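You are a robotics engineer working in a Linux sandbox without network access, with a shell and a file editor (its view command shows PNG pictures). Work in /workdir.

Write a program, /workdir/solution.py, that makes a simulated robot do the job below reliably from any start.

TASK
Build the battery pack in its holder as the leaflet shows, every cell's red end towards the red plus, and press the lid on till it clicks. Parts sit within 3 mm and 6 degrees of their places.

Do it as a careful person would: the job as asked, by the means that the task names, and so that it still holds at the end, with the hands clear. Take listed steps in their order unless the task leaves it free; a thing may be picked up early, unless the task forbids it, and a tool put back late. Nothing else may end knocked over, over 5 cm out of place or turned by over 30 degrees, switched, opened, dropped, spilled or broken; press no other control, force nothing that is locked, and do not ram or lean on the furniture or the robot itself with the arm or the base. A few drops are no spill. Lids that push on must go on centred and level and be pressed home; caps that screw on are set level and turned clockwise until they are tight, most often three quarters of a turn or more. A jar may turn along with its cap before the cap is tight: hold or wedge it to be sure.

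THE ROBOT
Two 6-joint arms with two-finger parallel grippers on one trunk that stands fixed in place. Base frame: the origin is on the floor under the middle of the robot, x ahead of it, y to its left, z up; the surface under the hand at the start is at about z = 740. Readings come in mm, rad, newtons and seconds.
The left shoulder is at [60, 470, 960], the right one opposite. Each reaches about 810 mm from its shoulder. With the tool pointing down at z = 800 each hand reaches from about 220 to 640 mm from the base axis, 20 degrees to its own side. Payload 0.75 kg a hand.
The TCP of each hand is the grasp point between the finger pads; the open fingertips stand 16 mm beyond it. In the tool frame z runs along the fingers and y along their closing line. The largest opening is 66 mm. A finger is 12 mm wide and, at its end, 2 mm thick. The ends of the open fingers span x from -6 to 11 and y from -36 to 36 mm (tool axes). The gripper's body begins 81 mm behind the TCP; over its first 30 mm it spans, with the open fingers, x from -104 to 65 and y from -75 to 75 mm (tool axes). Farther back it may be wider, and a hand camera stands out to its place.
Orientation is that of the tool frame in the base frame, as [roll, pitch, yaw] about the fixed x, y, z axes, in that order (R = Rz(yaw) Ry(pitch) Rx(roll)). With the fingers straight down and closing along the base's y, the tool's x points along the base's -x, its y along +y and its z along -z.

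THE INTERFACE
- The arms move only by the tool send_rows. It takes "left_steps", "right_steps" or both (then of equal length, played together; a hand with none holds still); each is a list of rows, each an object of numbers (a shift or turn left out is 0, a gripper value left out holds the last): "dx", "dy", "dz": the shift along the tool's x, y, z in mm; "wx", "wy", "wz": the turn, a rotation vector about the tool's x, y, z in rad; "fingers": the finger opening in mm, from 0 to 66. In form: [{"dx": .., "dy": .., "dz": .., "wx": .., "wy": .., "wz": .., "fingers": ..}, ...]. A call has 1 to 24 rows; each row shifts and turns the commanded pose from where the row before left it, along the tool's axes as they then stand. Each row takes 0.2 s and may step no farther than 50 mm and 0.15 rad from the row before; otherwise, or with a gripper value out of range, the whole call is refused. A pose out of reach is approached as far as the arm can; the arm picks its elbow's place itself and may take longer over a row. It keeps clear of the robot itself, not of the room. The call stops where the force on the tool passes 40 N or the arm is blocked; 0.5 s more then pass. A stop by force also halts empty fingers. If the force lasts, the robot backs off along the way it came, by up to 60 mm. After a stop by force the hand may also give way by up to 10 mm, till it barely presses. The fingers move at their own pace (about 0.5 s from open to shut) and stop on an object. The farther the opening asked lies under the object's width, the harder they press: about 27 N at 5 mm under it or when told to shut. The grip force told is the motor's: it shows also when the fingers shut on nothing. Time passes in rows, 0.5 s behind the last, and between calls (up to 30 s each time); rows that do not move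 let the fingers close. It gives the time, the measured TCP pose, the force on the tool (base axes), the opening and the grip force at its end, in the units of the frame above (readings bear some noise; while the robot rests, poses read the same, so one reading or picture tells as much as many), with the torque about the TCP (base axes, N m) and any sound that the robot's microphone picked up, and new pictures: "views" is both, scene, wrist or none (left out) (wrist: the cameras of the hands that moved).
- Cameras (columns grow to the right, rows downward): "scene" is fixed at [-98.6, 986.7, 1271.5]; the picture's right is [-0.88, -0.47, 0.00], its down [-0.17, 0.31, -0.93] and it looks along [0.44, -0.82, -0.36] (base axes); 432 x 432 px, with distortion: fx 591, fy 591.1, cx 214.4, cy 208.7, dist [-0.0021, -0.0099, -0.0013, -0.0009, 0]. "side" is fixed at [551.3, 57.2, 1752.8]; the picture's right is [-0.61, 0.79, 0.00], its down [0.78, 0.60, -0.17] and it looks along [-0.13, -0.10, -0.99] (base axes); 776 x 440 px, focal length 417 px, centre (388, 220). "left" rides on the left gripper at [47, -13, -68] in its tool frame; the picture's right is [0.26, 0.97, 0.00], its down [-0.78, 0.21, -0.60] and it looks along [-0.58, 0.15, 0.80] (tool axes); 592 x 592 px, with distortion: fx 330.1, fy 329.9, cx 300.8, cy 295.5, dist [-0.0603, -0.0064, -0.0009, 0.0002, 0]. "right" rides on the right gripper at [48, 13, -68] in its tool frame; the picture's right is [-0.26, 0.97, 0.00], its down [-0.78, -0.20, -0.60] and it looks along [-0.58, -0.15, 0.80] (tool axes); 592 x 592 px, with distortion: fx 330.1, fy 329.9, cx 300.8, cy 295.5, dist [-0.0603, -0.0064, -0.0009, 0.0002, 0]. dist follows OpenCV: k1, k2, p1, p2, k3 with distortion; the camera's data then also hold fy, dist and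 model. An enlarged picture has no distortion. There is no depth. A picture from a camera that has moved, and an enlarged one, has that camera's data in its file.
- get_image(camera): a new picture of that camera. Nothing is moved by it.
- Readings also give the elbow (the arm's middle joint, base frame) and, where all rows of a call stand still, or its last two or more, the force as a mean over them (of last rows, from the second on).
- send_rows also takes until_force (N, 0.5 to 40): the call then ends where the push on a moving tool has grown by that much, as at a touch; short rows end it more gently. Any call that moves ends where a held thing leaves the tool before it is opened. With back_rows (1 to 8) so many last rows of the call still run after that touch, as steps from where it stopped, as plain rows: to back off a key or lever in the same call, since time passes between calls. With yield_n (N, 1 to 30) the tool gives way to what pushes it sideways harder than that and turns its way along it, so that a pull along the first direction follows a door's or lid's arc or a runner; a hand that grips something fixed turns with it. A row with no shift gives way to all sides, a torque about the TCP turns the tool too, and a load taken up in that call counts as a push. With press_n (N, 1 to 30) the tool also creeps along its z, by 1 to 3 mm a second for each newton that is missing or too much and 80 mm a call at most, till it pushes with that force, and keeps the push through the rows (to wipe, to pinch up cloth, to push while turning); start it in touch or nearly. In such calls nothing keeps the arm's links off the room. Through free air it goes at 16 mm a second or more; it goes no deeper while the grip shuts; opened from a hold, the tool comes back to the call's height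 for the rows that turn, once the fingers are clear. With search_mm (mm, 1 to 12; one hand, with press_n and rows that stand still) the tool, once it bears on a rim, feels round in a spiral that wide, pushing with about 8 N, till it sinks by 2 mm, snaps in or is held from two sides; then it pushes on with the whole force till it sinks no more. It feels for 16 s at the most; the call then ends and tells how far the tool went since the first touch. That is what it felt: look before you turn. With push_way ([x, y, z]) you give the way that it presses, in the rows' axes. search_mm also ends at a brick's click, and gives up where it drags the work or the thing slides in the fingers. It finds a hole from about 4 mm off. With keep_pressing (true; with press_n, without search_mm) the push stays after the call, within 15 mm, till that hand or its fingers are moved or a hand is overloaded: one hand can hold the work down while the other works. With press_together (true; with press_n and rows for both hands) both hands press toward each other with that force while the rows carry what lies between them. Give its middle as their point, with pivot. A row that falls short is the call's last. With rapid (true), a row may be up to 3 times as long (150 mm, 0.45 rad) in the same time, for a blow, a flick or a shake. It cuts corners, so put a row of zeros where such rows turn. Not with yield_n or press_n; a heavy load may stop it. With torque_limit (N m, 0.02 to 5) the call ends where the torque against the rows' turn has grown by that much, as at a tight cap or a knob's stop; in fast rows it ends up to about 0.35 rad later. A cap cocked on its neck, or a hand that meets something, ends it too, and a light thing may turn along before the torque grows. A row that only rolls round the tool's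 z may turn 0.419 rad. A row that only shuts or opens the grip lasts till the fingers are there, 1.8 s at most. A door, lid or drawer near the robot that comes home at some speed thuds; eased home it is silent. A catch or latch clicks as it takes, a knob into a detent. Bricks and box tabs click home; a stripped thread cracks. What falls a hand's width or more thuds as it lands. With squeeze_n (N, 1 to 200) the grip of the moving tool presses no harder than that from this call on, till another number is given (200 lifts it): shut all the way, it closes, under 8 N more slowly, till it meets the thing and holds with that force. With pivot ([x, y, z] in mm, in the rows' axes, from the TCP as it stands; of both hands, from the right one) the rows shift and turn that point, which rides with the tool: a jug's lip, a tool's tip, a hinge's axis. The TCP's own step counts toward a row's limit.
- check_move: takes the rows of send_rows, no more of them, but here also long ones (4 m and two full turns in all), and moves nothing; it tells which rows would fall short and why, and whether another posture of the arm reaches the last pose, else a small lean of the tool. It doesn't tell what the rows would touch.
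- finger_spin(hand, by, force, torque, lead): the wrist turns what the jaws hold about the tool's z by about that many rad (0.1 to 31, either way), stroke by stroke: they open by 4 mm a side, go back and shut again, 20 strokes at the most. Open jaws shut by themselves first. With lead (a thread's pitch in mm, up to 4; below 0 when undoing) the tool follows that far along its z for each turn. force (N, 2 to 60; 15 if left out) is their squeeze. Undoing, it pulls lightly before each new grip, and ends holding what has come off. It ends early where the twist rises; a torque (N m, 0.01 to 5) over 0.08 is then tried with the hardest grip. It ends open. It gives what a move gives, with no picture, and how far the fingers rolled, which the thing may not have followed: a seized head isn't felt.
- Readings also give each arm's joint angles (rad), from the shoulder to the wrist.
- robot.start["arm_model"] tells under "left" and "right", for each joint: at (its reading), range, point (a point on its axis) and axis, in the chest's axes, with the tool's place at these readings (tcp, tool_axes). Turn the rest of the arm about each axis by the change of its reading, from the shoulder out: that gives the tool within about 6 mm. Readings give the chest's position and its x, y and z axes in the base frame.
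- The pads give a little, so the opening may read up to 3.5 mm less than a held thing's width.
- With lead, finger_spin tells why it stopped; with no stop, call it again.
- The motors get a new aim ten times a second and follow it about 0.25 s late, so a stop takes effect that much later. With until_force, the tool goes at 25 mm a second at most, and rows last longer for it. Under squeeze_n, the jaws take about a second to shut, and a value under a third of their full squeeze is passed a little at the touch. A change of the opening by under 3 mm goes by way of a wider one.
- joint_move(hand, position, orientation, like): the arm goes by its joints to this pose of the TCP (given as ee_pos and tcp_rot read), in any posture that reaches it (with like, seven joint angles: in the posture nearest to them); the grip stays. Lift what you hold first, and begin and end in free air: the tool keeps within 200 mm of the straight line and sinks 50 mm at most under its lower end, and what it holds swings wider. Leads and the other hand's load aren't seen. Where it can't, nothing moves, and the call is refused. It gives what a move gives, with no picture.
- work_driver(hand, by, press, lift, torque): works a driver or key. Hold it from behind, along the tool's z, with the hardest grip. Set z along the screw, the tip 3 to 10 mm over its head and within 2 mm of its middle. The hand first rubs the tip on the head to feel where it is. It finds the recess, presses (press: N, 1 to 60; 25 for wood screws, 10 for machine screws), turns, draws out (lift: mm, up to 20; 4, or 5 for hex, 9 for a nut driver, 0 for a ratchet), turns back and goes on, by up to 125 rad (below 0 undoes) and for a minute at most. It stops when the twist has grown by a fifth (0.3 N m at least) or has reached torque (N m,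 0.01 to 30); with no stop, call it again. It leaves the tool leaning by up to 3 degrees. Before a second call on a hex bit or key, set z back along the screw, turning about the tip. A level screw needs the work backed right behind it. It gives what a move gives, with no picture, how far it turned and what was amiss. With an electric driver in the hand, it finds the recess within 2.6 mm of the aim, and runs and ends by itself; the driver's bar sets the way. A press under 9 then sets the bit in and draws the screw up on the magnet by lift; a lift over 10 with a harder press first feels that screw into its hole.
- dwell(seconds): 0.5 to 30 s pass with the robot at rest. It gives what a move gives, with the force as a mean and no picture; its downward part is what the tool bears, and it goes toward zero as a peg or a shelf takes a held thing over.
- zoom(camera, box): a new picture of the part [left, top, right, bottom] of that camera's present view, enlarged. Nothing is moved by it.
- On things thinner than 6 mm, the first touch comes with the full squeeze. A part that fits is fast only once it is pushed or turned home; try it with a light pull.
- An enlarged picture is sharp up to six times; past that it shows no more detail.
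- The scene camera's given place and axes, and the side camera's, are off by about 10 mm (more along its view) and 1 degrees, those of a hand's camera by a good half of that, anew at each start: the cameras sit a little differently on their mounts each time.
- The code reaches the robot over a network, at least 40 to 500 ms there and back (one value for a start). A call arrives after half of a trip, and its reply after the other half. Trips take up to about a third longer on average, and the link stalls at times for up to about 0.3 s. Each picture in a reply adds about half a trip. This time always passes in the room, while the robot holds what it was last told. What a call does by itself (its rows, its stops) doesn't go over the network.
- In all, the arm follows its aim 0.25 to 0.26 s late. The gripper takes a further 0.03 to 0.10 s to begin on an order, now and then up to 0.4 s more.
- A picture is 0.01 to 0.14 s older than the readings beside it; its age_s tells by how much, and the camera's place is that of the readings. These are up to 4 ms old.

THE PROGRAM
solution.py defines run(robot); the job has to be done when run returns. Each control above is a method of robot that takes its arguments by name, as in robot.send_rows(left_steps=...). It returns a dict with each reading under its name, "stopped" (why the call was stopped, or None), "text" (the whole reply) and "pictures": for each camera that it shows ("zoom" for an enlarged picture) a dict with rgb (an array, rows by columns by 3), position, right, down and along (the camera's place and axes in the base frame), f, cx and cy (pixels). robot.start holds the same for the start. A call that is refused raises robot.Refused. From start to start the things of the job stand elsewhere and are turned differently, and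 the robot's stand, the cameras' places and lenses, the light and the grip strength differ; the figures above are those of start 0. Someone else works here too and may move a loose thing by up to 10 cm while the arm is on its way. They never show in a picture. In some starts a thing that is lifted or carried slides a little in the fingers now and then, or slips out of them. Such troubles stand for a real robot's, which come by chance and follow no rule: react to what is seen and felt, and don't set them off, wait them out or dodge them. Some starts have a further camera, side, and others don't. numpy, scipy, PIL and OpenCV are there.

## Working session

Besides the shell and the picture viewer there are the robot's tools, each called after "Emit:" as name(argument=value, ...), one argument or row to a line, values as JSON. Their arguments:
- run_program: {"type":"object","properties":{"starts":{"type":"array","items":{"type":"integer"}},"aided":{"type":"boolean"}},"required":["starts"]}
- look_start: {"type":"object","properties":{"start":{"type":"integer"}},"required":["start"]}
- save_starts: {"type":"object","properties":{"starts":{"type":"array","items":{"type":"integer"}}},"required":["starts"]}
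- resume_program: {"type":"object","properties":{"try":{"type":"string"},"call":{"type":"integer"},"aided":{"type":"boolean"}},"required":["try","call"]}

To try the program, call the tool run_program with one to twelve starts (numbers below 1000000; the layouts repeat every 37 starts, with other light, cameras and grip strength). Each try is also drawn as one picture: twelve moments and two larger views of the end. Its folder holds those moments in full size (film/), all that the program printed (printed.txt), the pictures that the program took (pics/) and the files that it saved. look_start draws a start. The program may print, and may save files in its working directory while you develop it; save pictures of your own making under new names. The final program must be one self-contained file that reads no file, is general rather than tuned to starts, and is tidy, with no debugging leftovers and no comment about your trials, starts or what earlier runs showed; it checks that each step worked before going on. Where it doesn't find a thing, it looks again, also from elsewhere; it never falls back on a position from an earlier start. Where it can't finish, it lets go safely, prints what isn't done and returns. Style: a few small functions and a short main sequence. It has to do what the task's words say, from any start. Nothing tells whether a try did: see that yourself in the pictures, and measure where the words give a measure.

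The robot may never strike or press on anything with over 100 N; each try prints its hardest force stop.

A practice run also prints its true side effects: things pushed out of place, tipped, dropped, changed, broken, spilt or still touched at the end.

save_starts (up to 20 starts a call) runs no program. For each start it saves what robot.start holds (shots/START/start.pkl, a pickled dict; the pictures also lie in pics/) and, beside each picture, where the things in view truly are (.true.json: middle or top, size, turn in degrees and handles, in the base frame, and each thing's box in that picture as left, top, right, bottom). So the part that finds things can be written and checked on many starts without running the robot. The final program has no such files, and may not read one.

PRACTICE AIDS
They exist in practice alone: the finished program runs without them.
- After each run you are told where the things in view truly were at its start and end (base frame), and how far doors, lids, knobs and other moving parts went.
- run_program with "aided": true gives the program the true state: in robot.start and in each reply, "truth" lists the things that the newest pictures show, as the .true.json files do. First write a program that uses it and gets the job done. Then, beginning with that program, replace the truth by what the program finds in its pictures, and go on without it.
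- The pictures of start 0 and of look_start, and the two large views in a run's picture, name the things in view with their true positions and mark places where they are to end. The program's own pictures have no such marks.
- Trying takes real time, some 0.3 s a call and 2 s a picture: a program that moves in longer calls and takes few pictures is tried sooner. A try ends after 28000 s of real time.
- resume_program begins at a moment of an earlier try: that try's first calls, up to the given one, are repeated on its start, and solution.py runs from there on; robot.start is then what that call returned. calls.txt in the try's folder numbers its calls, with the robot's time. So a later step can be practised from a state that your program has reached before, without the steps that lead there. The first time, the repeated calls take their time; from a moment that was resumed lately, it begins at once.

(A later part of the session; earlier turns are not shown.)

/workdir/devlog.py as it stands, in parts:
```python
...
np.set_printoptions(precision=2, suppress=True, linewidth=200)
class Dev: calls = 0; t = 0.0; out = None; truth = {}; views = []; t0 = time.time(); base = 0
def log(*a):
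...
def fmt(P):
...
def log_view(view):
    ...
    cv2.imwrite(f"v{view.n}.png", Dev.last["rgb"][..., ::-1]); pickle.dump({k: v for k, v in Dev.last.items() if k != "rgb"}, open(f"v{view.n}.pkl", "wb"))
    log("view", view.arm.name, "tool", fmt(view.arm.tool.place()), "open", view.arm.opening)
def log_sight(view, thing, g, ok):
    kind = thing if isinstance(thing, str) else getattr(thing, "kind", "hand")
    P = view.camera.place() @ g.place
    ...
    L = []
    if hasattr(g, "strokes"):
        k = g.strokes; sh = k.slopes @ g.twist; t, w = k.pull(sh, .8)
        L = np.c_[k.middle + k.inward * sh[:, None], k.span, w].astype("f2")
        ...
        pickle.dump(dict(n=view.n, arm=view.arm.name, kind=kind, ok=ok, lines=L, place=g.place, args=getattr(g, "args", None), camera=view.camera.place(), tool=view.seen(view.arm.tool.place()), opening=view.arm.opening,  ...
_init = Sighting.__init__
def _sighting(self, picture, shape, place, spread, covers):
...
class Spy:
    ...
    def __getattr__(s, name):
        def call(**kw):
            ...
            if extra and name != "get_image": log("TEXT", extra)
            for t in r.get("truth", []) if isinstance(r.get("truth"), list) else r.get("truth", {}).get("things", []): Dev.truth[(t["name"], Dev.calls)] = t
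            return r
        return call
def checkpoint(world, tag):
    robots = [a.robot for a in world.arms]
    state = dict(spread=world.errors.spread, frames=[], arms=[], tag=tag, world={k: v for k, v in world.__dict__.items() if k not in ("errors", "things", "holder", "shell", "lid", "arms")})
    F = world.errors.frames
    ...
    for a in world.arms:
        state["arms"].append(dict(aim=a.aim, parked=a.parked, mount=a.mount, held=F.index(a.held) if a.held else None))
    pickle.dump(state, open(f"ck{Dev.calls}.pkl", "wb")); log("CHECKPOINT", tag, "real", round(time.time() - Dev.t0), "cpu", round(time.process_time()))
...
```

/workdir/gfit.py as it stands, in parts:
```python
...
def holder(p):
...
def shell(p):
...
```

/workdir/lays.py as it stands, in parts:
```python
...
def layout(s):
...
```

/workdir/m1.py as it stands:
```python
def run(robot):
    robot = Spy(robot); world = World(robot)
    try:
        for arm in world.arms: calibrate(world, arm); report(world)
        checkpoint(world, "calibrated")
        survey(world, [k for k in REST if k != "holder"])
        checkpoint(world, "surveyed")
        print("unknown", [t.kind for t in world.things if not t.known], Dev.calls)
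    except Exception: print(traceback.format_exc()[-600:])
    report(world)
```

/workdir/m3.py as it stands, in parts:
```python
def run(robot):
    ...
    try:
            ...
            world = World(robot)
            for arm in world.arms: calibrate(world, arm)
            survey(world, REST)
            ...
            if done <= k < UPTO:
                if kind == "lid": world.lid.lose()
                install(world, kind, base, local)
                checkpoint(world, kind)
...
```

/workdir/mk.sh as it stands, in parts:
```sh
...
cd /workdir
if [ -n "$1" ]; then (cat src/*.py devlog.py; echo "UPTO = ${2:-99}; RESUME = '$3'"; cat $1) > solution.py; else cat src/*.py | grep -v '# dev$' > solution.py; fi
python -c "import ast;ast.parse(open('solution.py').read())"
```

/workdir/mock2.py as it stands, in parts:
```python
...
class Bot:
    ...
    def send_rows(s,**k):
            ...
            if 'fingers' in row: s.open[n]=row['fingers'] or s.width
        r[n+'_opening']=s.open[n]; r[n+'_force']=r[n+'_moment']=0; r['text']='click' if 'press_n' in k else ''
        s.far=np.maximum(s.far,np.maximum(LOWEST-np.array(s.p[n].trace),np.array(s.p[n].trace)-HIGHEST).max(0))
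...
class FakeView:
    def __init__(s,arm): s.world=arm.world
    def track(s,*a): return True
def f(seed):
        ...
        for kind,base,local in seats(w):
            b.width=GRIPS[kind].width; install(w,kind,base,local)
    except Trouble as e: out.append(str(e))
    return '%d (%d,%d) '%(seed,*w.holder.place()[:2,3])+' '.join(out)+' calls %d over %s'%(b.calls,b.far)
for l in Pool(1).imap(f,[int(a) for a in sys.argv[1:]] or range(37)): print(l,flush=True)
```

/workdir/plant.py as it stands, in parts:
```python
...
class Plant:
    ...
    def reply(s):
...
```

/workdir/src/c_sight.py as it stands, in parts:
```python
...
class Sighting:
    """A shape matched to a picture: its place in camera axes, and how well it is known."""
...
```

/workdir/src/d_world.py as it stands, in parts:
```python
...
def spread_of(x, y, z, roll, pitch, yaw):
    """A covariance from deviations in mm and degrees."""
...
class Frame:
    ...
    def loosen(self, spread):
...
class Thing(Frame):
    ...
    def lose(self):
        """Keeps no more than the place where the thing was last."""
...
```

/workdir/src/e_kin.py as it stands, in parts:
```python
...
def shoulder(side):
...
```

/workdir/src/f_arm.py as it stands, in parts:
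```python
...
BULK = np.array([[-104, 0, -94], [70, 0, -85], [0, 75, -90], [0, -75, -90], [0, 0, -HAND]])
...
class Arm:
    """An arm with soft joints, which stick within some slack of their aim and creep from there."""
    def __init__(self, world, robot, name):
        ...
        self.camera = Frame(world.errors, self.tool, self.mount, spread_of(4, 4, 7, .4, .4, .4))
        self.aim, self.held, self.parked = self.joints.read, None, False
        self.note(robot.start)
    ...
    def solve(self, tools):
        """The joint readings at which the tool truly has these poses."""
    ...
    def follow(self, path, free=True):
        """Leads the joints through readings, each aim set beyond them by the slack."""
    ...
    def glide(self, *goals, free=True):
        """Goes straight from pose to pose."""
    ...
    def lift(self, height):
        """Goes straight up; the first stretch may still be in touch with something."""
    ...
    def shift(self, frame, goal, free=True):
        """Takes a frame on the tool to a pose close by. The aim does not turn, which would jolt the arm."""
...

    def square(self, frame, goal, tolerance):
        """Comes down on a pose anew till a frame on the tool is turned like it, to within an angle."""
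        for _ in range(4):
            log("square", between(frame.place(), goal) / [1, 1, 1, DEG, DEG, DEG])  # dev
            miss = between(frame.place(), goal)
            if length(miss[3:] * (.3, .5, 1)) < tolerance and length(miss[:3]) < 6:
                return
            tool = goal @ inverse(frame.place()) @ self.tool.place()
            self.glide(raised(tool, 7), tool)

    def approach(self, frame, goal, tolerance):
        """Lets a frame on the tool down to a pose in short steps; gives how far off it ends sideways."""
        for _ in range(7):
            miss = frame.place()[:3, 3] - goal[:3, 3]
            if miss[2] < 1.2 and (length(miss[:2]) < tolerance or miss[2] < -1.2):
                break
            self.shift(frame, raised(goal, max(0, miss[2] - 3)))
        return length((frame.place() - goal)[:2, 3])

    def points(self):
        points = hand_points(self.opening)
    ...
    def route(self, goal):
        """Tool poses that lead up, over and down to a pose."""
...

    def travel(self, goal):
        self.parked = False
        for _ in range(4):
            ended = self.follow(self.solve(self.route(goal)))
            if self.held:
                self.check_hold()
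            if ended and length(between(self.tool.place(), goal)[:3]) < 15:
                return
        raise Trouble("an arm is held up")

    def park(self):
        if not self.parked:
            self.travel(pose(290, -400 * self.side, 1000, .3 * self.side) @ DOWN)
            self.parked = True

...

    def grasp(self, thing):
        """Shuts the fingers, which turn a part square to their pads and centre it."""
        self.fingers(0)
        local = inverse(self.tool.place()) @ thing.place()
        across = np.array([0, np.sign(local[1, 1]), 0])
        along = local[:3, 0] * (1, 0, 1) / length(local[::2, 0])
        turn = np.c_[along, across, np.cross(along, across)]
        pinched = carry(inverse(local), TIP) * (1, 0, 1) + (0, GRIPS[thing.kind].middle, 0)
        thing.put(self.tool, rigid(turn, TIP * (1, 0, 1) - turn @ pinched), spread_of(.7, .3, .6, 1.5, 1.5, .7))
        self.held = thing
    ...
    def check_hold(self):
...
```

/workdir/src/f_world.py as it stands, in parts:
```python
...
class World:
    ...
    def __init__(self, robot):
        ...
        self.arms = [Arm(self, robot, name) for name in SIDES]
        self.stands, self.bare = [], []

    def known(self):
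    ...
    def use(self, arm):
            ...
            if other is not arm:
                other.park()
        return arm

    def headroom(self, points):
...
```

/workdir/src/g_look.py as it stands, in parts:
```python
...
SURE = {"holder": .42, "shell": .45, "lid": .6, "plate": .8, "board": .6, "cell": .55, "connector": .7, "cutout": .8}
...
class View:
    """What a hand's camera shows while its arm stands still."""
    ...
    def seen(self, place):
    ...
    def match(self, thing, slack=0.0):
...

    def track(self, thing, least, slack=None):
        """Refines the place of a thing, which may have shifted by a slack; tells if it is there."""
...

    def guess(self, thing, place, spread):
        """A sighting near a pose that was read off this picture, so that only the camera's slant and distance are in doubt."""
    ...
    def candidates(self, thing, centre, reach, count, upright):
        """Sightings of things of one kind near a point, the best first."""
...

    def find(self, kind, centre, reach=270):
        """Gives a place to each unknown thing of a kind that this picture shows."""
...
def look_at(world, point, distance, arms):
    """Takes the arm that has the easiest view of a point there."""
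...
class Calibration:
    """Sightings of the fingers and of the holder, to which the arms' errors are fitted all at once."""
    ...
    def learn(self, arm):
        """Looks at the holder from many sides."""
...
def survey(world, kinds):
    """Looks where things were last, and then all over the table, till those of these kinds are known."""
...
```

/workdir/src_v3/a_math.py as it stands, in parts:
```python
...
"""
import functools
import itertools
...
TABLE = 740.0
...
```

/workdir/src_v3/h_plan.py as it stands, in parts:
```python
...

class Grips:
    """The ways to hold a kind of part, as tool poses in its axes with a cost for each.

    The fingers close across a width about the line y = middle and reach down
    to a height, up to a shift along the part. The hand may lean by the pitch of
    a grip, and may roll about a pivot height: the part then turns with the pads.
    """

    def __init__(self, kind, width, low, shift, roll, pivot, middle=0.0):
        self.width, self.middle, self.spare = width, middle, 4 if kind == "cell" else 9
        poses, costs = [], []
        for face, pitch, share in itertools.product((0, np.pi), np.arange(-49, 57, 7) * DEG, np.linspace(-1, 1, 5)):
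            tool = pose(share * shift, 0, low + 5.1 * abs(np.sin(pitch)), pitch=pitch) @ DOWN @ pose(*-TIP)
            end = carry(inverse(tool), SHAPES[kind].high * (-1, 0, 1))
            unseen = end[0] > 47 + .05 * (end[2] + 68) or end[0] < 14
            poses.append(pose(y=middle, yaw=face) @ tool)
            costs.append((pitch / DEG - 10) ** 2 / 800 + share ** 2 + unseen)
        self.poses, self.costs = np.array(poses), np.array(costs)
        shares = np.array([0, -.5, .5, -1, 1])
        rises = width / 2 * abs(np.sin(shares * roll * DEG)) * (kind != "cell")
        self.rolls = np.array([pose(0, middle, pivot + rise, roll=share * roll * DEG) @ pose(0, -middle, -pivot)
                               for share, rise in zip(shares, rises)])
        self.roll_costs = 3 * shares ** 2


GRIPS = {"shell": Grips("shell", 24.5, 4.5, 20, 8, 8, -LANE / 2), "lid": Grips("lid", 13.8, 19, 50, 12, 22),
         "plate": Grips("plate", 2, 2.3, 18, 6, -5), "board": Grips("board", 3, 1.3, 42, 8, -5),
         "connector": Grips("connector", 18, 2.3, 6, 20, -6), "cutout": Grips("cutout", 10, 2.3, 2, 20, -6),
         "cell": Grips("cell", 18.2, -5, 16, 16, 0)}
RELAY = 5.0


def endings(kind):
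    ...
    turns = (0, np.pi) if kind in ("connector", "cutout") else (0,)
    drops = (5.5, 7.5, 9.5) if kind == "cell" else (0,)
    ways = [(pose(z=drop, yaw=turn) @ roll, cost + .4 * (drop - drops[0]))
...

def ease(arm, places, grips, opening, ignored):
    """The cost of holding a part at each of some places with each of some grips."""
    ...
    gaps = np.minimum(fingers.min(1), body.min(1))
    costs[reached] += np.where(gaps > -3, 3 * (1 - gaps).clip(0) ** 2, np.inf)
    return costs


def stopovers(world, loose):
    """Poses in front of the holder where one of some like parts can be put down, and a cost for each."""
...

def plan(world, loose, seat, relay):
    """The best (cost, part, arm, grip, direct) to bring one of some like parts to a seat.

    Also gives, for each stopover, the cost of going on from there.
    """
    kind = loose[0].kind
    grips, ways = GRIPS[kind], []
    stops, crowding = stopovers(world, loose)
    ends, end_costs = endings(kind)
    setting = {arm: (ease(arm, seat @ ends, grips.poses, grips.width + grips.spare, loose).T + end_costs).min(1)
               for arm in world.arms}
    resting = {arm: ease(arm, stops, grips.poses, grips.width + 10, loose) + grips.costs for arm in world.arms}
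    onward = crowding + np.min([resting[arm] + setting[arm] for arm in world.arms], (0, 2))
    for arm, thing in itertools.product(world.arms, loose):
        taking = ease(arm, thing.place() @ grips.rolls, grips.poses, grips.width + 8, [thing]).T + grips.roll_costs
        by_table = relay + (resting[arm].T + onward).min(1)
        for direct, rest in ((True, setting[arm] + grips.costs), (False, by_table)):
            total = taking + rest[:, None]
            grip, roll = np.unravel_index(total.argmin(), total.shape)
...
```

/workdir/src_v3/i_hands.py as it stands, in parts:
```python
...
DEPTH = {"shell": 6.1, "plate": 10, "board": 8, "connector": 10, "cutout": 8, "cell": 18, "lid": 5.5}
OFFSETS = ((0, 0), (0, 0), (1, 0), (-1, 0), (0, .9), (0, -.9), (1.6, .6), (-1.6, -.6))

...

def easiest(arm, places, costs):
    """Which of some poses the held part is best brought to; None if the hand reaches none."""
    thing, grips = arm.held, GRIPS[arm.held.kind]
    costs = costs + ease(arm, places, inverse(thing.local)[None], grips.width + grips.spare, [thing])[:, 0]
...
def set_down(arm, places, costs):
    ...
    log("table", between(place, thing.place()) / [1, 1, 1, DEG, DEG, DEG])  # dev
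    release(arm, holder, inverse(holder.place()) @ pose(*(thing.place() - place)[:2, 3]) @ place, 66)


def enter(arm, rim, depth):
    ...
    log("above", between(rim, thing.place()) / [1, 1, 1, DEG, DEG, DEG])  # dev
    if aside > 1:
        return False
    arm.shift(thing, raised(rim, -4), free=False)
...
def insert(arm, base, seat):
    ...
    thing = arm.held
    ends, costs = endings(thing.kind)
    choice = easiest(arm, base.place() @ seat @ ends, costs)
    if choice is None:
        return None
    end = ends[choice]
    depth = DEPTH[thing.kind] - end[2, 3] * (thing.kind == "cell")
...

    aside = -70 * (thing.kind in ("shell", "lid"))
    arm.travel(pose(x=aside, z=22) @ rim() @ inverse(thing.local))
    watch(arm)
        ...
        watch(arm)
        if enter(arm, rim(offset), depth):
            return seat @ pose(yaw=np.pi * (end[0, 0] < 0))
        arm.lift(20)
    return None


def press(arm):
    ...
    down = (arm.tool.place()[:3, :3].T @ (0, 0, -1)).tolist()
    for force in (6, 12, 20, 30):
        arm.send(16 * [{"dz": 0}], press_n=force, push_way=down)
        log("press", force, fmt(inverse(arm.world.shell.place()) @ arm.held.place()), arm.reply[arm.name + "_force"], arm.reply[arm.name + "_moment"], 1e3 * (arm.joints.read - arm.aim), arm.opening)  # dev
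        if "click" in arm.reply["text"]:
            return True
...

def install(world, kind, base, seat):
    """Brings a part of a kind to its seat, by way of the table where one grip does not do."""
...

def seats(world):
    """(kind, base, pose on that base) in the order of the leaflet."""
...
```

View /workdir/tmp/m.png

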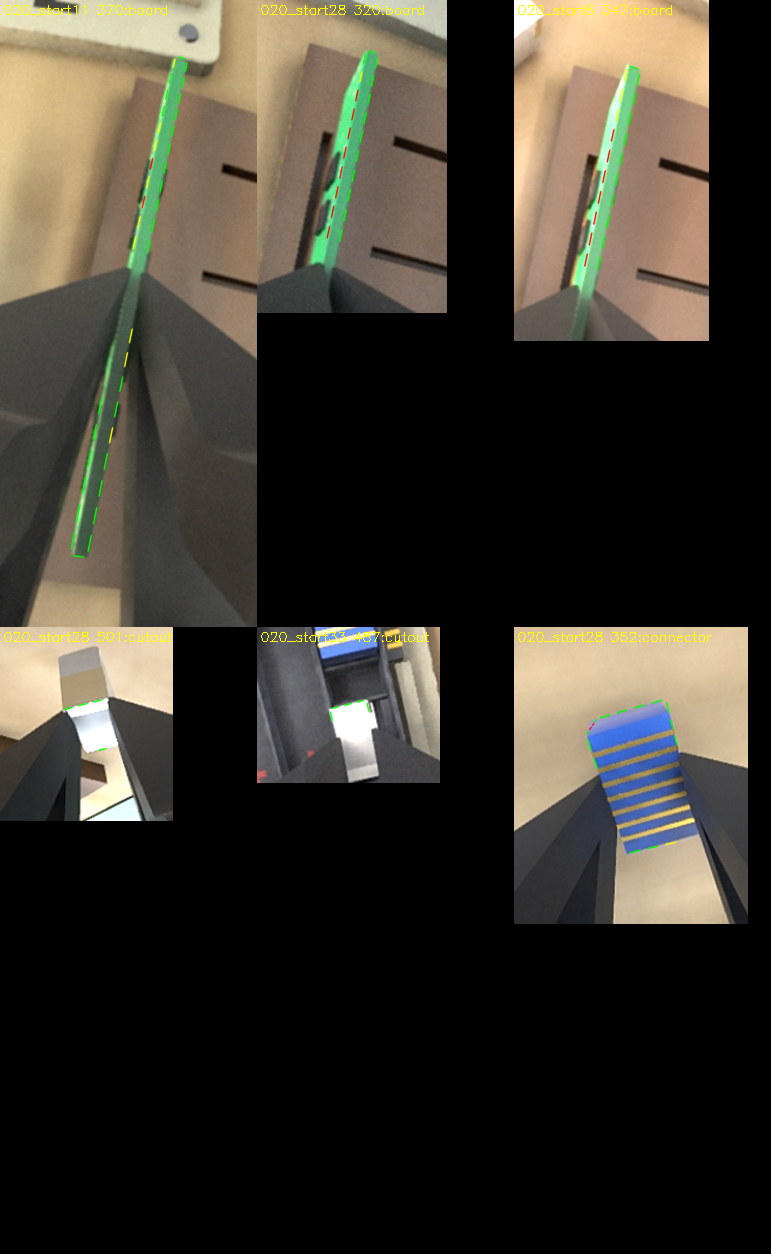

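```bash
cd /workdir && ls shots/0 shots/0/pics; python - <<'EOF'
import json
t=json.load(open('/workdir/shots/0/pics/000_side.true.json'))
print(type(t), list(t.keys()) if isinstance(t,dict) else len(t))
T=t['things'] if isinstance(t,dict) else t
for x in T[:16]: print(json.dumps(x)[:260])
EOF
grep -l truth runs/*/printed.txt runs/*/solution.py 2>/dev/null | head; grep -n "truth" m1.py m2.py m4.py m5.py | head
```

```text
shots/0:
pics
start.pkl

shots/0/pics:
000_left.json
000_left.png
000_left.true.json
000_right.json
000_right.png
000_right.true.json
000_scene.json
000_scene.png
000_scene.true.json
000_side.json
000_side.png
000_side.true.json
<class 'dict'> ['time_s', 'things']
{"name": "grey pack shell", "centre": [347.0, -3.0, 746.0], "size": [216.0, 98.0, 13.0], "yaw": -85.0, "tilt": 0, "foot_top_z": [740.0, 753.0], "box": [373, 172, 455, 238]}
{"name": "nickel contact plate", "centre": [454.0, 308.0, 755.0], "size": [3.0, 62.0, 18.0], "yaw": -89.0, "tilt": 0, "foot_top_z": [746.0, 764.0], "box": [492, 316, 509, 340]}
{"name": "nickel contact plate", "centre": [455.0, 268.0, 755.0], "size": [3.0, 62.0, 18.0], "yaw": -89.0, "tilt": 0, "foot_top_z": [746.0, 764.0], "box": [478, 306, 495, 329]}
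{"name": "nickel contact plate", "centre": [456.0, 228.0, 755.0], "size": [3.0, 62.0, 18.0], "yaw": -89.0, "tilt": 0, "foot_top_z": [746.0, 764.0], "box": [463, 295, 480, 318]}
{"name": "nickel contact plate", "centre": [456.0, 188.0, 755.0], "size": [3.0, 62.0, 18.0], "yaw": -89.0, "tilt": 0, "foot_top_z": [746.0, 764.0], "box": [449, 285, 466, 308]}
{"name": "green guard board", "centre": [510.0, 249.0, 755.0], "size": [110.0, 3.0, 18.0], "yaw": -89.0, "tilt": 0, "foot_top_z": [746.0, 764.0], "box": [445, 316, 486, 347]}
{"name": "blue pack connector", "centre": [358.0, 233.0, 749.0], "size": [30.0, 18.0, 18.0], "yaw": 56.0, "tilt": 0, "foot_top_z": [740.0, 758.0], "box": [491, 267, 504, 282]}
{"name": "white thermal cutout", "centre": [383.0, 326.0, 748.0], "size": [20.0, 10.0, 17.0], "yaw": -137.0, "tilt": 0, "foot_top_z": [740.0, 757.0], "box": [520, 303, 527, 312]}
{"name": "lithium cell", "centre": [413.0, -246.0, 755.0], "size": [65.0, 18.0, 18.0], "yaw": -85.0, "tilt": 9, "foot_top_z": [745.0, 766.0], "box": [311, 162, 338, 182]}
{"name": "lithium cell", "centre": [420.0, -330.0, 755.0], "size": [65.0, 18.0, 18.0], "yaw": 95.0, "tilt": 9, "foot_top_z": [745.0, 766.0], "box": [283, 145, 309, 164]}
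{"name": "lithium cell", "centre": [450.0, -242.0, 755.0], "size": [65.0, 18.0, 18.0], "yaw": -85.0, "tilt": 9, "foot_top_z": [745.0, 766.0], "box": [303, 175, 329, 195]}
{"name": "lithium cell", "centre": [458.0, -326.0, 755.0], "size": [65.0, 18.0, 18.0], "yaw": -85.0, "tilt": 9, "foot_top_z": [745.0, 766.0], "box": [274, 157, 301, 177]}
{"name": "lithium cell", "centre": [488.0, -239.0, 755.0], "size": [65.0, 18.0, 18.0], "yaw": 95.0, "tilt": 9, "foot_top_z": [745.0, 766.0], "box": [294, 188, 320, 208]}
{"name": "lithium cell", "centre": [496.0, -323.0, 755.0], "size": [65.0, 18.0, 18.0], "yaw": -85.0, "tilt": 9, "foot_top_z": [745.0, 766.0], "box": [265, 170, 292, 190]}
{"name": "lithium cell", "centre": [526.0, -235.0, 755.0], "size": [65.0, 18.0, 18.0], "yaw": 95.0, "tilt": 9, "foot_top_z": [745.0, 766.0], "box": [285, 201, 312, 221]}
{"name": "lithium cell", "centre": [534.0, -319.0, 755.0], "size": [65.0, 18.0, 18.0], "yaw": -85.0, "tilt": 9, "foot_top_z": [745.0, 766.0], "box": [256, 183, 283, 203]}
runs/008_start10/solution.py
runs/008_start19/solution.py
runs/008_start21/solution.py
runs/012_start0/solution.py
runs/012_start18/solution.py
runs/012_start33/solution.py
runs/012_start6/solution.py
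runs/013_start11/solution.py
runs/013_start18/solution.py
runs/013_start33/solution.py
```

```bash
cd /workdir && cat > e2.py <<'EOF'
from sub import *
# ---- planning
block('src/h_plan.py','class Grips','RELAY =','''class Grips:
    """The ways to hold a kind of part, as tool poses in its axes with a cost for each.

    The fingers close across a width about the line y = middle and reach down to
    one of some heights, up to a shift along the part. The hand may lean by the pitch
    of a grip, and may roll about a pivot height: the part then turns with the pads.
    """

    def __init__(self, kind, width, lows, shift, roll, pivot, middle=0.0):
        self.width, self.middle, self.spare = width, middle, 4 if kind == "cell" else 9
        poses, costs, overlaps, high = [], [], [], SHAPES[kind].high
        for face, pitch, share, low in itertools.product((0, np.pi), np.arange(-49, 57, 7) * DEG, np.linspace(-1, 1, 5), lows):
            tool = pose(share * shift, 0, low + 5.1 * abs(np.sin(pitch)), pitch=pitch) @ DOWN @ pose(*-TIP)
            end = carry(inverse(tool), high * (-1, 0, 1))
            unseen = end[0] > 47 + .05 * (end[2] + 68) or end[0] < 14
            poses.append(pose(y=middle, yaw=face) @ tool)
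            costs.append((pitch / DEG - 10) ** 2 / 800 + share ** 2 + unseen)
            overlaps.append(high[2] - low)
        self.poses, self.costs = np.array(poses), np.array(costs)
        shares = np.array([0, -.5, .5, -1, 1])
        rises = width / 2 * abs(np.sin(shares * roll * DEG)) * (kind != "cell")
        self.rolls = np.array([pose(0, middle, pivot + rise, roll=share * roll * DEG) @ pose(0, -middle, -pivot)
                               for share, rise in zip(shares, rises)])
        self.roll_costs = 3 * shares ** 2
        self.risks = self.roll_costs + 3 * (5 + 2 * rises - np.array(overlaps)[:, None]).clip(0) ** 2


GRIPS = {"shell": Grips("shell", 24.5, [4.5], 20, 8, 8, -LANE / 2), "lid": Grips("lid", 13.8, [19], 50, 12, 22),
         "plate": Grips("plate", 2, [2.3], 18, 6, -5), "board": Grips("board", 3, [1.3], 42, 8, -5),
         "connector": Grips("connector", 18, [2.3, -4], 6, 20, -6), "cutout": Grips("cutout", 10, [2.3, -3.5], 2, 20, -6),
         "cell": Grips("cell", 18.2, [-3.8], 16, 16, 0)}
''')
sub('src/h_plan.py',('.T + grips.roll_costs','.T + grips.risks'),('(5.5, 7.5, 9.5)','(5, 7, 9)'),
('''    costs[reached] += np.where(gaps > -3, 3 * (1 - gaps).clip(0) ** 2, np.inf)
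''','''    costs[reached] += np.where(gaps > -3, 3 * (1 - gaps).clip(0) ** 2, np.inf)
    for failed in arm.failures:
        apart = length(carry(tools, BULK) - carry(failed, BULK)).max(-1)
        costs += 6 * np.exp(-(apart / 45) ** 2)
'''))
# ---- arm
sub('src/f_arm.py',('self.aim, self.held, self.parked = self.joints.read, None, False','self.aim, self.held, self.parked, self.failures = self.joints.read, None, False, []'),
('spread_of(.7, .3, .6, 1.5, 1.5, .7)','spread_of(1.8, .3, .6, 1.5, 1, .5)'),
('''        self.fingers(0)
        local =''','''        self.fingers(0)
        if self.opening > GRIPS[thing.kind].width + 1:
            self.fingers(self.opening + 6)
            raise Setback(f"the fingers closed on more than the {thing.kind}")
        local ='''))
block('src/f_arm.py','    def travel(','    def park(','''    def travel(self, goal):
        self.parked = False
        for _ in range(3):
            ended = self.follow(self.solve(self.route(goal)))
            if self.held:
                self.check_hold()
            if ended and length(between(self.tool.place(), goal)[:3]) < 15:
                return
            if not ended:
                self.lift(25)
        self.failures.append(goal)
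        raise Setback("an arm is held up")

''')
block('src/f_arm.py','    def square(','    def points(','''    def square(self, frame, goal, tolerance):
        """Comes down on a pose anew till a frame on the tool is turned like it, to within an angle."""
        for _ in range(4):
            log("square", between(frame.place(), goal) / [1, 1, 1, DEG, DEG, DEG])  # dev
            miss = between(frame.place(), goal)
            if self.reply["stopped"] or length(miss[3:] * (.3, .5, 1)) < tolerance and length(miss[:3]) < 6:
                return
            tool = goal @ inverse(frame.place()) @ self.tool.place()
            self.glide(raised(tool, 7), tool)

    def approach(self, frame, goal, tolerance):
        """Lets a frame on the tool down to a pose in short steps; gives how far off it ends sideways."""
        for _ in range(7):
            miss = frame.place()[:3, 3] - goal[:3, 3]
            if self.reply["stopped"] or miss[2] < 1.2 and (length(miss[:2]) < tolerance or miss[2] < -1.2):
                break
            self.shift(frame, raised(goal, max(0, miss[2] - 3)))
        return length((frame.place() - goal)[:2, 3])

''')
# ---- looking
block('src/g_look.py','    def track(','    def guess(','''    def track(self, thing, least, slack=None, margin=.05):
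        """Refines the place of a thing, which may have shifted by a slack; tells if it is there."""
        best = self.match(thing)
        if slack is not None:
            shifted = self.match(thing, slack)
            if shifted.support > max(least, best.support + margin):
                log("shifted", best.support, shifted.support)  # dev
                thing.loosen(slack)
                best = shifted
        log_sight(self, thing, best, best.support > least)  # dev
        if best.support > least:
            self.world.errors.learn(self.camera, thing, best)
        return best.support > least

''')
# ---- hands
block('src/i_hands.py','MOVED =','def easiest','''MOVED = spread_of(5, 4, .7, .5, .5, 4)
JOLTED = spread_of(1.5, 1.5, 1, 3, 3, 2)
ASKEW = spread_of(3, 3, 4, 8, 8, 5)
SLID = spread_of(3, .3, 3, 1, 5, .5)
BUMPED = spread_of(2.5, 2.5, 1.5, .7, .5, .7)
DEPTH = {"shell": 6.1, "plate": 10, "board": 8, "connector": 10, "cutout": 8, "cell": 18, "lid": 5.5}
OFFSETS = ((0, 0), (0, 0), (1, 0), (-1, 0), (0, .9), (0, -.9))


def hover(arm, thing, grip):
    """Brings the open hand over its grip on a part, and sees exactly where that part is."""
    before = thing.place()
    arm.world.use(arm).travel(raised(before @ grip, 35))
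    arm.fingers(66)
    thing.loosen(spread_of(.7, .7, .5, .1, .1, .5))
    view = View(arm)
    if view.moved(thing) or not view.track(thing, .75 * SURE[thing.kind], MOVED):
        thing.lose()
        raise Setback(f"the {thing.kind} is no longer where it was")
    if length(between(before, thing.place()) * (1, 1, 1, 0, 0, 60)) > 10:
        raise Setback(f"the {thing.kind} has moved")


def reach(arm, goal, opening):
    """Lets the fingers down to a pose."""
    arm.fingers(opening)
    arm.glide(raised(goal, 9))
    arm.square(arm.tool, raised(goal, 9), DEG)
    arm.approach(arm.tool, raised(goal, 2.5), 1.5)
    arm.approach(arm.tool, goal, 1.5)
    miss = (arm.tool.place() - goal)[:3, 3]
    log("reach", miss)  # dev
    if arm.reply["stopped"] or miss[2] > 2.5 or length(miss[:2]) > 4:
        raise Setback("the fingers did not get down")


def take(arm, thing, grip):
    """Looks at a part from close by, grips it and lifts it."""
    hover(arm, thing, grip)
    goal = thing.place() @ grip
    try:
        reach(arm, goal, GRIPS[thing.kind].width + 10)
        if thing.parent is None and thing.place()[2, 3] > TABLE + 12:
            arm.world.stands.append(thing.place()[:3, 3])
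        arm.grasp(thing)
        arm.lift(34)
        watch(arm)
    except Setback:
        arm.failures.append(goal)
        raise


def see_pack(view):
    """Refines where the holder, the shell and what is in it are."""
    world = view.world
    world.shell.loosen(spread_of(.2, .2, 0, 0, 0, .05))
    for thing in world.known():
        if thing.seated or thing is world.holder:
            large = thing in (world.shell, world.holder)
            if not large or view.match(thing).amount > 25:
                view.track(thing, .35, BUMPED if thing is world.shell else None, .1)


def watch(arm):
    """Checks that the part is still in the hand, and refines where it and the pack are."""
    arm.check_hold()
    view = View(arm)
    see_pack(view)
    arm.held.loosen(SLID / 200)
    view.track(arm.held, .4, SLID, .12)


def release(arm, base, rest, opening):
    """Lets go, and tells whether the part then is at a pose on a base."""
    thing, arm.held = arm.held, None
    arm.fingers(opening)
    thing.put(base, rest, JOLTED / 4)
    arm.lift(34)
    arm.fingers(66)
    view, least = View(arm), .7 * SURE[thing.kind]
    see_pack(view)
    if not view.track(thing, least, JOLTED):
        view = look_at(arm.world, thing.place()[:3, 3], 170, [arm]) or view
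        see_pack(view)
        if not view.track(thing, least, ASKEW):
            thing.lose()
            return False
    miss = between(rest, thing.local)
    log("rest", thing.kind, thing.known, miss / [1, 1, 1, DEG, DEG, DEG])  # dev
    return length(miss[:3]) < 2.5 and length(miss[4:]) < 5 * DEG


''')
sub('src/g_look.py',('''    def find(self''','''    def moved(self, thing):
        """Whether a loose thing shows better somewhere else close by than about where it was."""
        place = thing.place()
        found = self.candidates(thing, place[:3, 3], 25, 1, spread_of(0, 0, .7, .5, .5, 0))
        return any(length(between(self.seen(place), each.place)[:2]) > 6
                   and each.support > max(SURE[thing.kind], self.match(thing, MOVED).support + .05) for each in found)

    def find(self'''))
sub('src/i_hands.py',('''@ place, 66)''','''@ place,
            GRIPS["shell"].width + 9 if thing.kind == "shell" else 66)'''),
('''    if aside > 1:
''','''    if aside > 1 or arm.reply["stopped"]:
'''),
('''        if enter(arm, rim(offset), depth):
''','''        if enter(arm, rim(offset), depth) and (thing.kind != "lid" or press(arm)):
'''),
('''        arm.lift(20)
    return None''','''        arm.lift(20)
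        arm.check_hold()
    arm.failures.append(rim() @ inverse(thing.local))
    return None'''),
('''    aside = -70 * (thing.kind in ("shell", "lid"))
    arm.travel(pose(x=aside, z=22) @ rim() @ inverse(thing.local))''','''    arm.travel(pose(x=-70 * (thing.kind == "lid"), z=22) @ rim() @ inverse(thing.local))'''),
('(6, 12, 20, 30)','(8, 14, 20, 25)'),
('if "click" in arm.reply["text"]:','if any(sound in arm.reply["text"] for sound in ("snap", "click")):'))
block('src/i_hands.py','def install(','def seats(','''def recover(arm, stops):
    """Lifts the hand clear after a setback, and leaves it empty and open."""
    arm.lift(34)
    if arm.held:
        set_down(arm, *stops)
    arm.fingers(66)


def install(world, kind, base, seat):
    """Brings a part of a kind to its seat, by way of the table where one grip does not do."""
    relay = RELAY
    for arm in world.arms:
        arm.failures.clear()
    for _ in range(TRIES):
        survey(world, [kind])
        loose = [thing for thing in world.known() if thing.kind == kind and not thing.seated]
        loose = [thing for thing in loose if thing.parent] or loose
        if not loose:
            break
        cost, thing, arm, grip, direct, stops = plan(world, loose, base.place() @ seat, relay)
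        log("PLAN", kind, cost, arm.name, "at", fmt(thing.place()), "grip", fmt(grip @ DOWN), "direct", direct)  # dev
        try:
            if cost > 25 and kind == "lid":
                draw_nearer(world, thing)
                continue
            if cost == np.inf:
                break
            take(arm, thing, grip)
            rest = insert(arm, base, seat) if direct else None
            if rest is None:
                set_down(arm, *stops)
                relay *= 3
            elif release(arm, base, rest, GRIPS[kind].width + GRIPS[kind].spare):
                thing.seated = True
                return
        except Setback as setback:
            print("Trying again:", setback)
            log("SETBACK", setback)  # dev
            recover(arm, stops)
    raise Trouble(f"a {kind} could not be put in")


''')
sub('src/i_hands.py',('OFFSETS = (','TRIES = 6\nOFFSETS = ('))
sub('m3.py',('for arm in world.arms: calibrate(world, arm)','calibration = Calibration(world)\n            for arm in world.arms: calibration.learn(arm)'),
('                if kind == "lid": world.lid.lose()\n',''))
sub('devlog.py',('''    log("view", view.arm.name, "tool", fmt(view.arm.tool.place()), "open", view.arm.opening)
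''','''    log("view", view.arm.name, "tool", fmt(view.arm.tool.place()), "open", view.arm.opening)
    with open("truth.pkl", "ab") as f: pickle.dump((view.n, Dev.things), f)
'''),
('''            for t in r.get("truth", []) if isinstance(r.get("truth"), list) else r.get("truth", {}).get("things", []): Dev.truth[(t["name"], Dev.calls)] = t
''','''            if name == "get_image": Dev.things = r.get("truth", []) if isinstance(r.get("truth"), list) else r.get("truth", {}).get("things", [])
'''),
('''    L = []
    if hasattr(g, "strokes"):''','''    if ok and getattr(thing, "parent", None) is view.arm.tool and view.arm.held is thing: log_truth(view, thing)
    L = []
    if hasattr(g, "strokes"):'''),
('''_init = Sighting.__init__''','''NAMES = dict(shell="shell", plate="plate", board="board", connector="connector", cutout="cutout", cell="cell", lid="lid")
def true_of(thing):
    c = carry(thing.place(), np.array([0, 3.3, 6.3]) * (thing.kind == "shell") + (0, 0, 13.7 * (thing.kind == "lid")))
    T = [t for t in Dev.things if NAMES[thing.kind] in t["name"].split() and "centre" in t and length(t["centre"] - c) < 20]
    if T:
        t = min(T, key=lambda t: length(t["centre"] - c)); return t["centre"] - c, t
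def log_truth(view, thing):
    a = true_of(thing); b = true_of(view.world.shell)
    if a: log("  TRUE", thing.kind, "off", thing.place()[:3, :3].T @ a[0], "rel", thing.place()[:3, :3].T @ (a[0] - b[0]) if b else "-", "tilt", a[1].get("tilt"), "mine %.1f" % (np.arccos(min(1, thing.place()[2, 2])) / DEG), "yaw %.1f" % ((a[1]["yaw"] - heading(thing.place()) / DEG + 45) % 90 - 45))
_init = Sighting.__init__'''),
('class Dev: calls = 0;','class Dev: things = []; calls = 0;'),
('held=F.index(a.held) if a.held else None))','held=F.index(a.held) if a.held else None, failures=[]))'))
EOF
python e2.py; cat lays.py; sed -i 's/    def track(s,\*a): return True/    def track(s,*a): return True\n    def moved(s,*a): return False\n    def match(s,*a): return type("S",(),dict(amount=50))/' mock2.py; sed -i 's/s.open\[n\]=row\[.fingers.\] or s.width/s.open[n]=row["fingers"] or s.width/' mock2.py; sed -i 's/Pool(1)/Pool(2)/' mock2.py; sed -i "s/r\['text'\]=/r['stopped']=None; r['text']=/" mock2.py; time timeout 550 python mock2.py 5 2 4 25 18 33
```

```text
import os; os.environ['OMP_NUM_THREADS']=os.environ['OPENBLAS_NUM_THREADS']='1'
from dev import *
class R: start=pickle.load(open('/workdir/shots/0/start.pkl','rb'))
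LAY=pickle.load(open('/workdir/lay.pkl','rb'))
KIND={'shell':'shell','plate':'plate','board':'board','connector':'connector','cutout':'cutout','cell':'cell'}
def layout(s):
    L=LAY[s]; w=World(R); hx,hy=L['holder']; w.holder.local=pose(hx+5,hy,740,-90*DEG); w.holder.known=True
    cells=[]
    for t in L['things']:
        kind=t['name'].split()[-1]
        if kind not in KIND: continue
        th=next(x for x in w.things if x.kind==kind and not x.known); x,y,z=t['centre']
        th.put(None,pose(x,y,740+REST[kind],(t['yaw']+90*(kind=='plate'))*DEG),0); th.known=True
        if kind=='cell': cells.append(th)
    if len(cells)==8:
        th=w.things[-1]; th.put(None,cells[6].local.copy(),0); th.local[:3,3]+=(cells[6].local[:3,3]-cells[0].local[:3,3])/3; th.known=True
    if L['lid']: w.lid.put(None,pose(*L['lid'][:2],740,L['lid'][2]*DEG),0); w.lid.known=True
    return w
5 (558,42) sh4l 1l 2l 5l 8l* 2r bo5l coinfl a connector could not be put in calls 174 over [0. 0. 0. 0. 0. 0.]
2 (559,40) sh4l 1l 2l 5l 8l* 2r bo5l co13l* co7r cu43l* cu7r 8r* 3l 11r* 5l 7r 9r* 3l 10r* 4l 8r 9r* 3l 12r* 4l 12r* 4r li5l calls 702 over [0. 0. 0. 0. 0. 0.]
4 (559,93) sh3l 1l 2l 4l 9l bo3l co12l cu9l 5l 6l 10r 8r* 2l 9r* 3l 11r* 4l 8r* 2l 10r* 3l 12r* 4l li4l calls 614 over [0. 0. 0. 0. 0. 0.]
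25 (509,-62) sh3r 2l 6l 7l* 1r 7l* 1r bo6l co7r cu8l* cu1r 3r 2r 1r 4r 2r 1r 4r 2r 1r liinfl the lid is out of reach calls 530 over [0. 0. 0. 0. 0. 0.]
18 (509,90) sh2l 0l 1l 3l 8l* 3r bo1l co2l cu4l 7r* 1l 8r* 2l 5r 8r* 2l 9r* 2l 10r* 3r 9r* 2l 11r* 3l 15r* 3r liinfl hook2 li8l calls 705 over [0. 0. 0. 0. 0. 0.]
33 (559,-60) sh6r 3l 10l* 4r 9l* 2r 8l* 2r bo17l* bo9r co9l* co3r cu6r 8r 4r 2r 7r 3r 2r 7r 4r 2r liinfl hook4 liinfl hook3 li19l* li3r calls 647 over [0.   0.   0.06 0.   0.14 0.  ]
real	2m42.305s
user	3m42.961s
sys	0m34.981s
```

```bash
cd /workdir && cat > t12.py <<'EOF'
from lays import *
for s in range(37):
    w=layout(s); w.bare=[t.place()[:3,3] for t in w.things if t.kind in('connector','cutout','cell')]; out=f'{s} h({w.holder.place()[0,3]:.0f},{w.holder.place()[1,3]:.0f})'
    for t in w.things[1:6]:
        if not t.known: out+=f' {t.kind}?'; continue
        g=GRIPS[t.kind]; c=min((ease(a,t.place()@g.rolls,g.poses,g.width+8,[t]).T+g.risks+g.costs[:,None]).min() for a in w.arms)
        if c>8:
            P=t.place(); d=min((P[:3,3]-shoulder(k) for k in (1,-1)),key=length); rel=(heading(P)-np.arctan2(d[1],d[0]))/DEG%180
            out+=f' | {t.kind} {c:.0f} ({P[0,3]:.0f},{P[1,3]:.0f}) r{length(d[:2]):.0f} rel{rel:.0f} hold{carry(inverse(w.holder.place()),P[:3,3])[:2].round()}'
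    if '|' in out or '?' in out: print(out)
EOF
python t12.py
```

```text
1 h(559,44) | lid inf (849,324) r803 rel101 hold[-280.  290.]
2 h(559,40) | cutout 30 (648,54) r720 rel142 hold[-14.  89.]
5 h(558,42) | connector inf (634,71) r699 rel115 hold[-29.  76.]
7 h(509,40) | lid inf (694,324) r650 rel103 hold[-284.  184.]
11 h(460,-60) | lid inf (655,146) r678 rel95 hold[-206.  195.]
18 h(509,90) | lid inf (713,424) r654 rel83 hold[-334.  204.]
19 h(460,61) | lid inf (691,230) r676 rel108 hold[-169.  231.]
20 h(509,-111) | lid inf (742,208) r730 rel133 hold[-319.  233.]
21 h(460,40) | lid inf (726,202) r718 rel112 hold[-162.  266.]
22 h(509,-10) | lid inf (689,232) r673 rel81 hold[-242.  180.]
25 h(509,-62) | lid inf (713,153) r726 rel77 hold[-215.  204.]
27 h(462,-56) | lid inf (657,200) r656 rel89 hold[-256.  195.]
29 h(511,-8) | lid inf (713,288) r678 rel85 hold[-296.  202.]
32 h(509,-112) | lid inf (705,165) r714 rel102 hold[-277.  196.]
33 h(559,-60) | lid inf (723,186) r722 rel114 hold[-246.  164.]
34 h(509,88) | lid inf (744,383) r690 rel98 hold[-295.  235.]
35 h(507,-10) | lid inf (695,216) r684 rel70 hold[-226.  188.]
```

```bash
cd /workdir && grep -h "^\[[0-9]*\] lid" runs/020_start{1,11,20,33,0,4,6}/log.txt | awk 'NR%2==1' | cut -c1-90; cat > e2.py <<'EOF'
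from sub import *
block('src/h_plan.py','class Grips','def ease','''class Grips:
    """Ways to hold a kind of part, as tool poses in its axes with a cost for each.

    The fingers close across a width about the line y = middle, or crosswise to
    that, and reach down to one of some heights, up to a shift along the part.
    The hand may lean by the pitch of a grip, and may roll about a pivot height:
    the part then turns with the pads, and is let go at such an end pose about its seat.
    """

    def __init__(self, kind, width, lows, shift, roll, pivot, middle=0.0, crosswise=False):
        self.width, self.middle, self.spare = width, middle, 4 if kind == "cell" else 9
        self.axes = pose(y=middle, yaw=90 * DEG * crosswise)
        long, high = SHAPES[kind].high[int(crosswise)], SHAPES[kind].high[2]
        ways = []
        for face, pitch, share, low in itertools.product((0, 180), range(-49, 57, 7), np.linspace(-1, 1, 5), lows):
            tool = pose(share * shift, 0, low + 5.1 * abs(np.sin(pitch * DEG)), pitch=pitch * DEG) @ DOWN @ pose(*-TIP)
            end = carry(inverse(tool), np.array([-long, 0, high]))
            unseen = end[0] > 47 + .05 * (end[2] + 68) or end[0] < 14
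            cost = (pitch - 10) ** 2 / 800 + share ** 2 + unseen + 3 * crosswise
            ways.append((self.axes @ pose(yaw=face * DEG) @ tool, cost, high - low))
        self.poses, self.costs, overlaps = map(np.array, zip(*ways))
        shares = np.array([0, -.5, .5, -1, 1])
        rises = width / 2 * abs(np.sin(shares * roll * DEG)) * (kind != "cell")
        self.rolls = np.array([self.axes @ pose(z=pivot + rise, roll=share * roll * DEG) @ pose(z=-pivot)
                               for share, rise in zip(shares, rises)]) @ inverse(self.axes)
        self.risks = 3 * shares ** 2 + 3 * (5 + 2 * rises - overlaps[:, None]).clip(0) ** 2
        turns = (0, np.pi) if kind in ("connector", "cutout") else (0,)
        drops = (5, 7, 9) if kind == "cell" else (0,)
        rolls = list(zip(self.rolls, shares))[:1 if kind in ("shell", "lid") else None]
        ends = [(pose(z=drop, yaw=turn) @ roll, 3 * share ** 2 + .4 * (drop - drops[0]))
                for roll, share in rolls for turn in turns for drop in drops]
        self.ends, self.end_costs = map(np.array, zip(*ends))

    def spread(self, spread):
        """A spread about the pads' plane, in the part's axes."""
        return adjoint(self.axes) @ spread @ adjoint(self.axes).T


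GRIPS = {"shell": [Grips("shell", 24.5, [4.5], 20, 8, 8, middle=-LANE / 2)],
         "plate": [Grips("plate", 2, [2.3], 18, 6, -5)],
         "board": [Grips("board", 3, [1.3], 42, 8, -5)],
         "connector": [Grips("connector", 18, [2.3, -4], 6, 20, -6), Grips("connector", 30, [-4], 2, 12, -6, crosswise=True)],
         "cutout": [Grips("cutout", 10, [2.3, -3.5], 2, 20, -6), Grips("cutout", 20, [-3.5], 0, 16, -6, crosswise=True)],
         "cell": [Grips("cell", 18.2, [-3.8], 16, 16, 0)],
         "lid": [Grips("lid", 13.8, [19], 50, 12, 22)]}
RELAY = 5.0
Way = collections.namedtuple("Way", "cost thing arm grips grip direct")


''')
block('src/h_plan.py','def plan(',None,'''def plan(world, loose, seat, relay):
    """The best way to bring one of some like parts to a seat, and the stopovers with the cost of going on from each."""
    stops, crowding = stopovers(world, loose)
    holds, setting, resting, ways = list(itertools.product(world.arms, GRIPS[loose[0].kind])), {}, {}, []
    for arm, grips in holds:
        ending = ease(arm, seat @ grips.ends, grips.poses, grips.width + grips.spare, loose).T + grips.end_costs
        setting[arm, grips] = ending.min(1)
        resting[arm, grips] = ease(arm, stops, grips.poses, grips.width + 10, loose) + grips.costs
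    onward = crowding + np.min([(resting[hold] + setting[hold]).min(1) for hold in holds], 0)
    for (arm, grips), thing in itertools.product(holds, loose):
        taking = ease(arm, thing.place() @ grips.rolls, grips.poses, grips.width + 8, [thing]).T + grips.risks
        by_table = relay + (resting[arm, grips].T + onward).min(1)
        for direct, rest in ((True, setting[arm, grips] + grips.costs), (False, by_table)):
            total = taking + rest[:, None]
            grip, roll = np.unravel_index(total.argmin(), total.shape)
            ways.append(Way(total.min(), thing, arm, grips, grips.rolls[roll] @ grips.poses[grip], direct))
    return min(ways, key=lambda way: way.cost), (stops, onward)
''')
sub('src/a_math.py',('import functools','import collections\nimport functools'))
block('src/f_arm.py','    def grasp(',None,'''    def grasp(self, thing, grips):
        """Shuts the fingers, which turn a part square to their pads and centre it."""
        self.fingers(0)
        if self.opening > grips.width + 1:
            self.fingers(self.opening + 6)
            raise Setback(f"the fingers closed on more than the {thing.kind}")
        local = inverse(self.tool.place()) @ thing.place() @ grips.axes
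        across = np.array([0, np.sign(local[1, 1]), 0])
        along = local[:3, 0] * (1, 0, 1) / length(local[::2, 0])
        turn = np.c_[along, across, np.cross(along, across)]
        pinched = rigid(turn, TIP - turn @ (carry(inverse(local), TIP) * (1, 0, 1)))
        thing.put(self.tool, pinched @ inverse(grips.axes), grips.spread(PINCHED))
        self.held, self.grips = thing, grips
        log("grasp", thing.kind, self.opening, fmt(inverse(thing.local) @ DOWN), "was", fmt(grips.axes @ inverse(local) @ DOWN))  # dev

    def check_hold(self):
        if self.opening < self.grips.width / 2:
            thing, self.held = self.held, None
            thing.lose()
            raise Setback(f"the {thing.kind} is not in the hand")
''')
sub('src/f_arm.py',('BULK =','PINCHED = spread_of(1.8, .3, .6, 1.5, 1, .5)\nBULK ='),
('self.aim, self.held, self.parked, self.failures = self.joints.read, None, False, []','self.aim, self.held, self.grips, self.parked, self.failures = self.joints.read, None, None, False, []'))
sub('src/i_hands.py',('''def take(arm, thing, grip):
    """Looks at a part from close by, grips it and lifts it."""
''','''def take(way):
    """Looks at a part from close by, grips it and lifts it."""
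    _, thing, arm, grips, grip, _ = way
'''),('GRIPS[thing.kind].width + 10)','grips.width + 10)'),('arm.grasp(thing)','arm.grasp(thing, grips)'),
('''    arm.held.loosen(SLID / 200)
    view.track(arm.held, .4, SLID, .12)''','''    arm.held.loosen(arm.grips.spread(SLID) / 200)
    view.track(arm.held, .4, arm.grips.spread(SLID), .12)'''),
('thing, grips = arm.held, GRIPS[arm.held.kind]','thing, grips = arm.held, arm.grips'),
('GRIPS["shell"].width + 9 if','arm.grips.width + 9 if'),
('''    ends, costs = endings(thing.kind)
    choice = easiest(arm, base.place() @ seat @ ends, costs)''','''    choice = easiest(arm, base.place() @ seat @ arm.grips.ends, arm.grips.end_costs)'''),
('end = ends[choice]','end = arm.grips.ends[choice]'))
block('src/i_hands.py','        cost, thing, arm, grip, direct, stops = plan','    raise Trouble(f"a {kind}','''        way, stops = plan(world, loose, base.place() @ seat, relay)
        log("PLAN", kind, way.cost, way.arm.name, "at", fmt(way.thing.place()), "grip", fmt(way.grip @ DOWN), "direct", way.direct)  # dev
        try:
            if way.cost > 25 and kind == "lid":
                draw_nearer(world, way.thing)
                continue
            if way.cost == np.inf:
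                break
            take(way)
            rest = insert(way.arm, base, seat) if way.direct else None
            if rest is None:
                set_down(way.arm, *stops)
                relay *= 3
            elif release(way.arm, base, rest, way.grips.width + way.grips.spare):
                way.thing.seated = True
                return
        except Setback as setback:
            print("Trying again:", setback)
            log("SETBACK", setback)  # dev
            recover(world.busy, stops)
''')
sub('src/f_world.py',('''                other.park()
''','''                other.park()
        self.busy = arm
'''),('self.stands, self.bare = [], []','self.stands, self.bare, self.busy = [], [], self.arms[0]'))
sub('devlog.py',('"lid", "arms")','"lid", "arms", "busy")'))
sub('mock2.py',('b.width=GRIPS[kind].width; install','install'),('    try:\n','    g0=Arm.grasp\n    def gr(a,t,g): b.width=g.width; g0(a,t,g)\n    Arm.grasp=gr\n    try:\n'),("    return '%d (","    Arm.grasp=g0\n    return '%d ("))
EOF
python e2.py; cat > t13.py <<'EOF'
from lays import *
for s,kind in ((5,'connector'),(2,'cutout'),(4,'connector'),(4,'cutout'),(2,'connector')):
    w=layout(s); w.bare=[t.place()[:3,3] for t in w.things if t.kind in('connector','cutout','cell')]
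    w.shell.put(w.holder,pose(z=8),0); th=[t for t in w.things if t.kind==kind]
    seat=[x[2] for x in itertools.islice(seats(w),8) if x[0]==kind][0]
    way,_=plan(w,th,w.shell.place()@seat,5); print(s,kind,way.cost,way.arm.name,way.grips.width,way.direct,way.grip[:3,3],way.grip[:3,2])
EOF
python t13.py
```

```text
[84] lid True False (755.2 311.4 739.2 | 0.2 0.9 10.8) 
[97] lid True False (688.8 185.8 740.0 | -0.1 -0.2 65.5) 
[80] lid True False (740.2 219.8 741.4 | -0.3 0.2 -69.0) 
[76] lid True False (727.4 184.6 739.7 | -0.4 -0.1 -89.7) 
[72] lid True False (677.7 234.6 740.4 | 0.5 -0.4 145.8) 
[69] lid True False (652.9 441.2 740.9 | 0.5 0.2 73.8) 
[98] lid True False (761.0 355.2 740.4 | -0.6 -0.3 -120.6) 
5 connector 21.834564122580403 left 30 False [ 1.69 11.88 11.62] [-0.09 -0.57 -0.81]
2 cutout 41.42445095295231 left 10 False [15.16  7.32 15.81] [-0.67 -0.25 -0.7 ]
4 connector 10.58524620071578 left 18 True [-14.88  -5.52  12.24] [ 0.57  0.28 -0.77]
4 cutout 8.723724297092023 left 10 True [-12.88   0.    16.44] [ 0.57 -0.   -0.82]
2 connector 8.40832458417155 left 18 True [17.88  0.   16.44] [-0.57  0.   -0.82]
```

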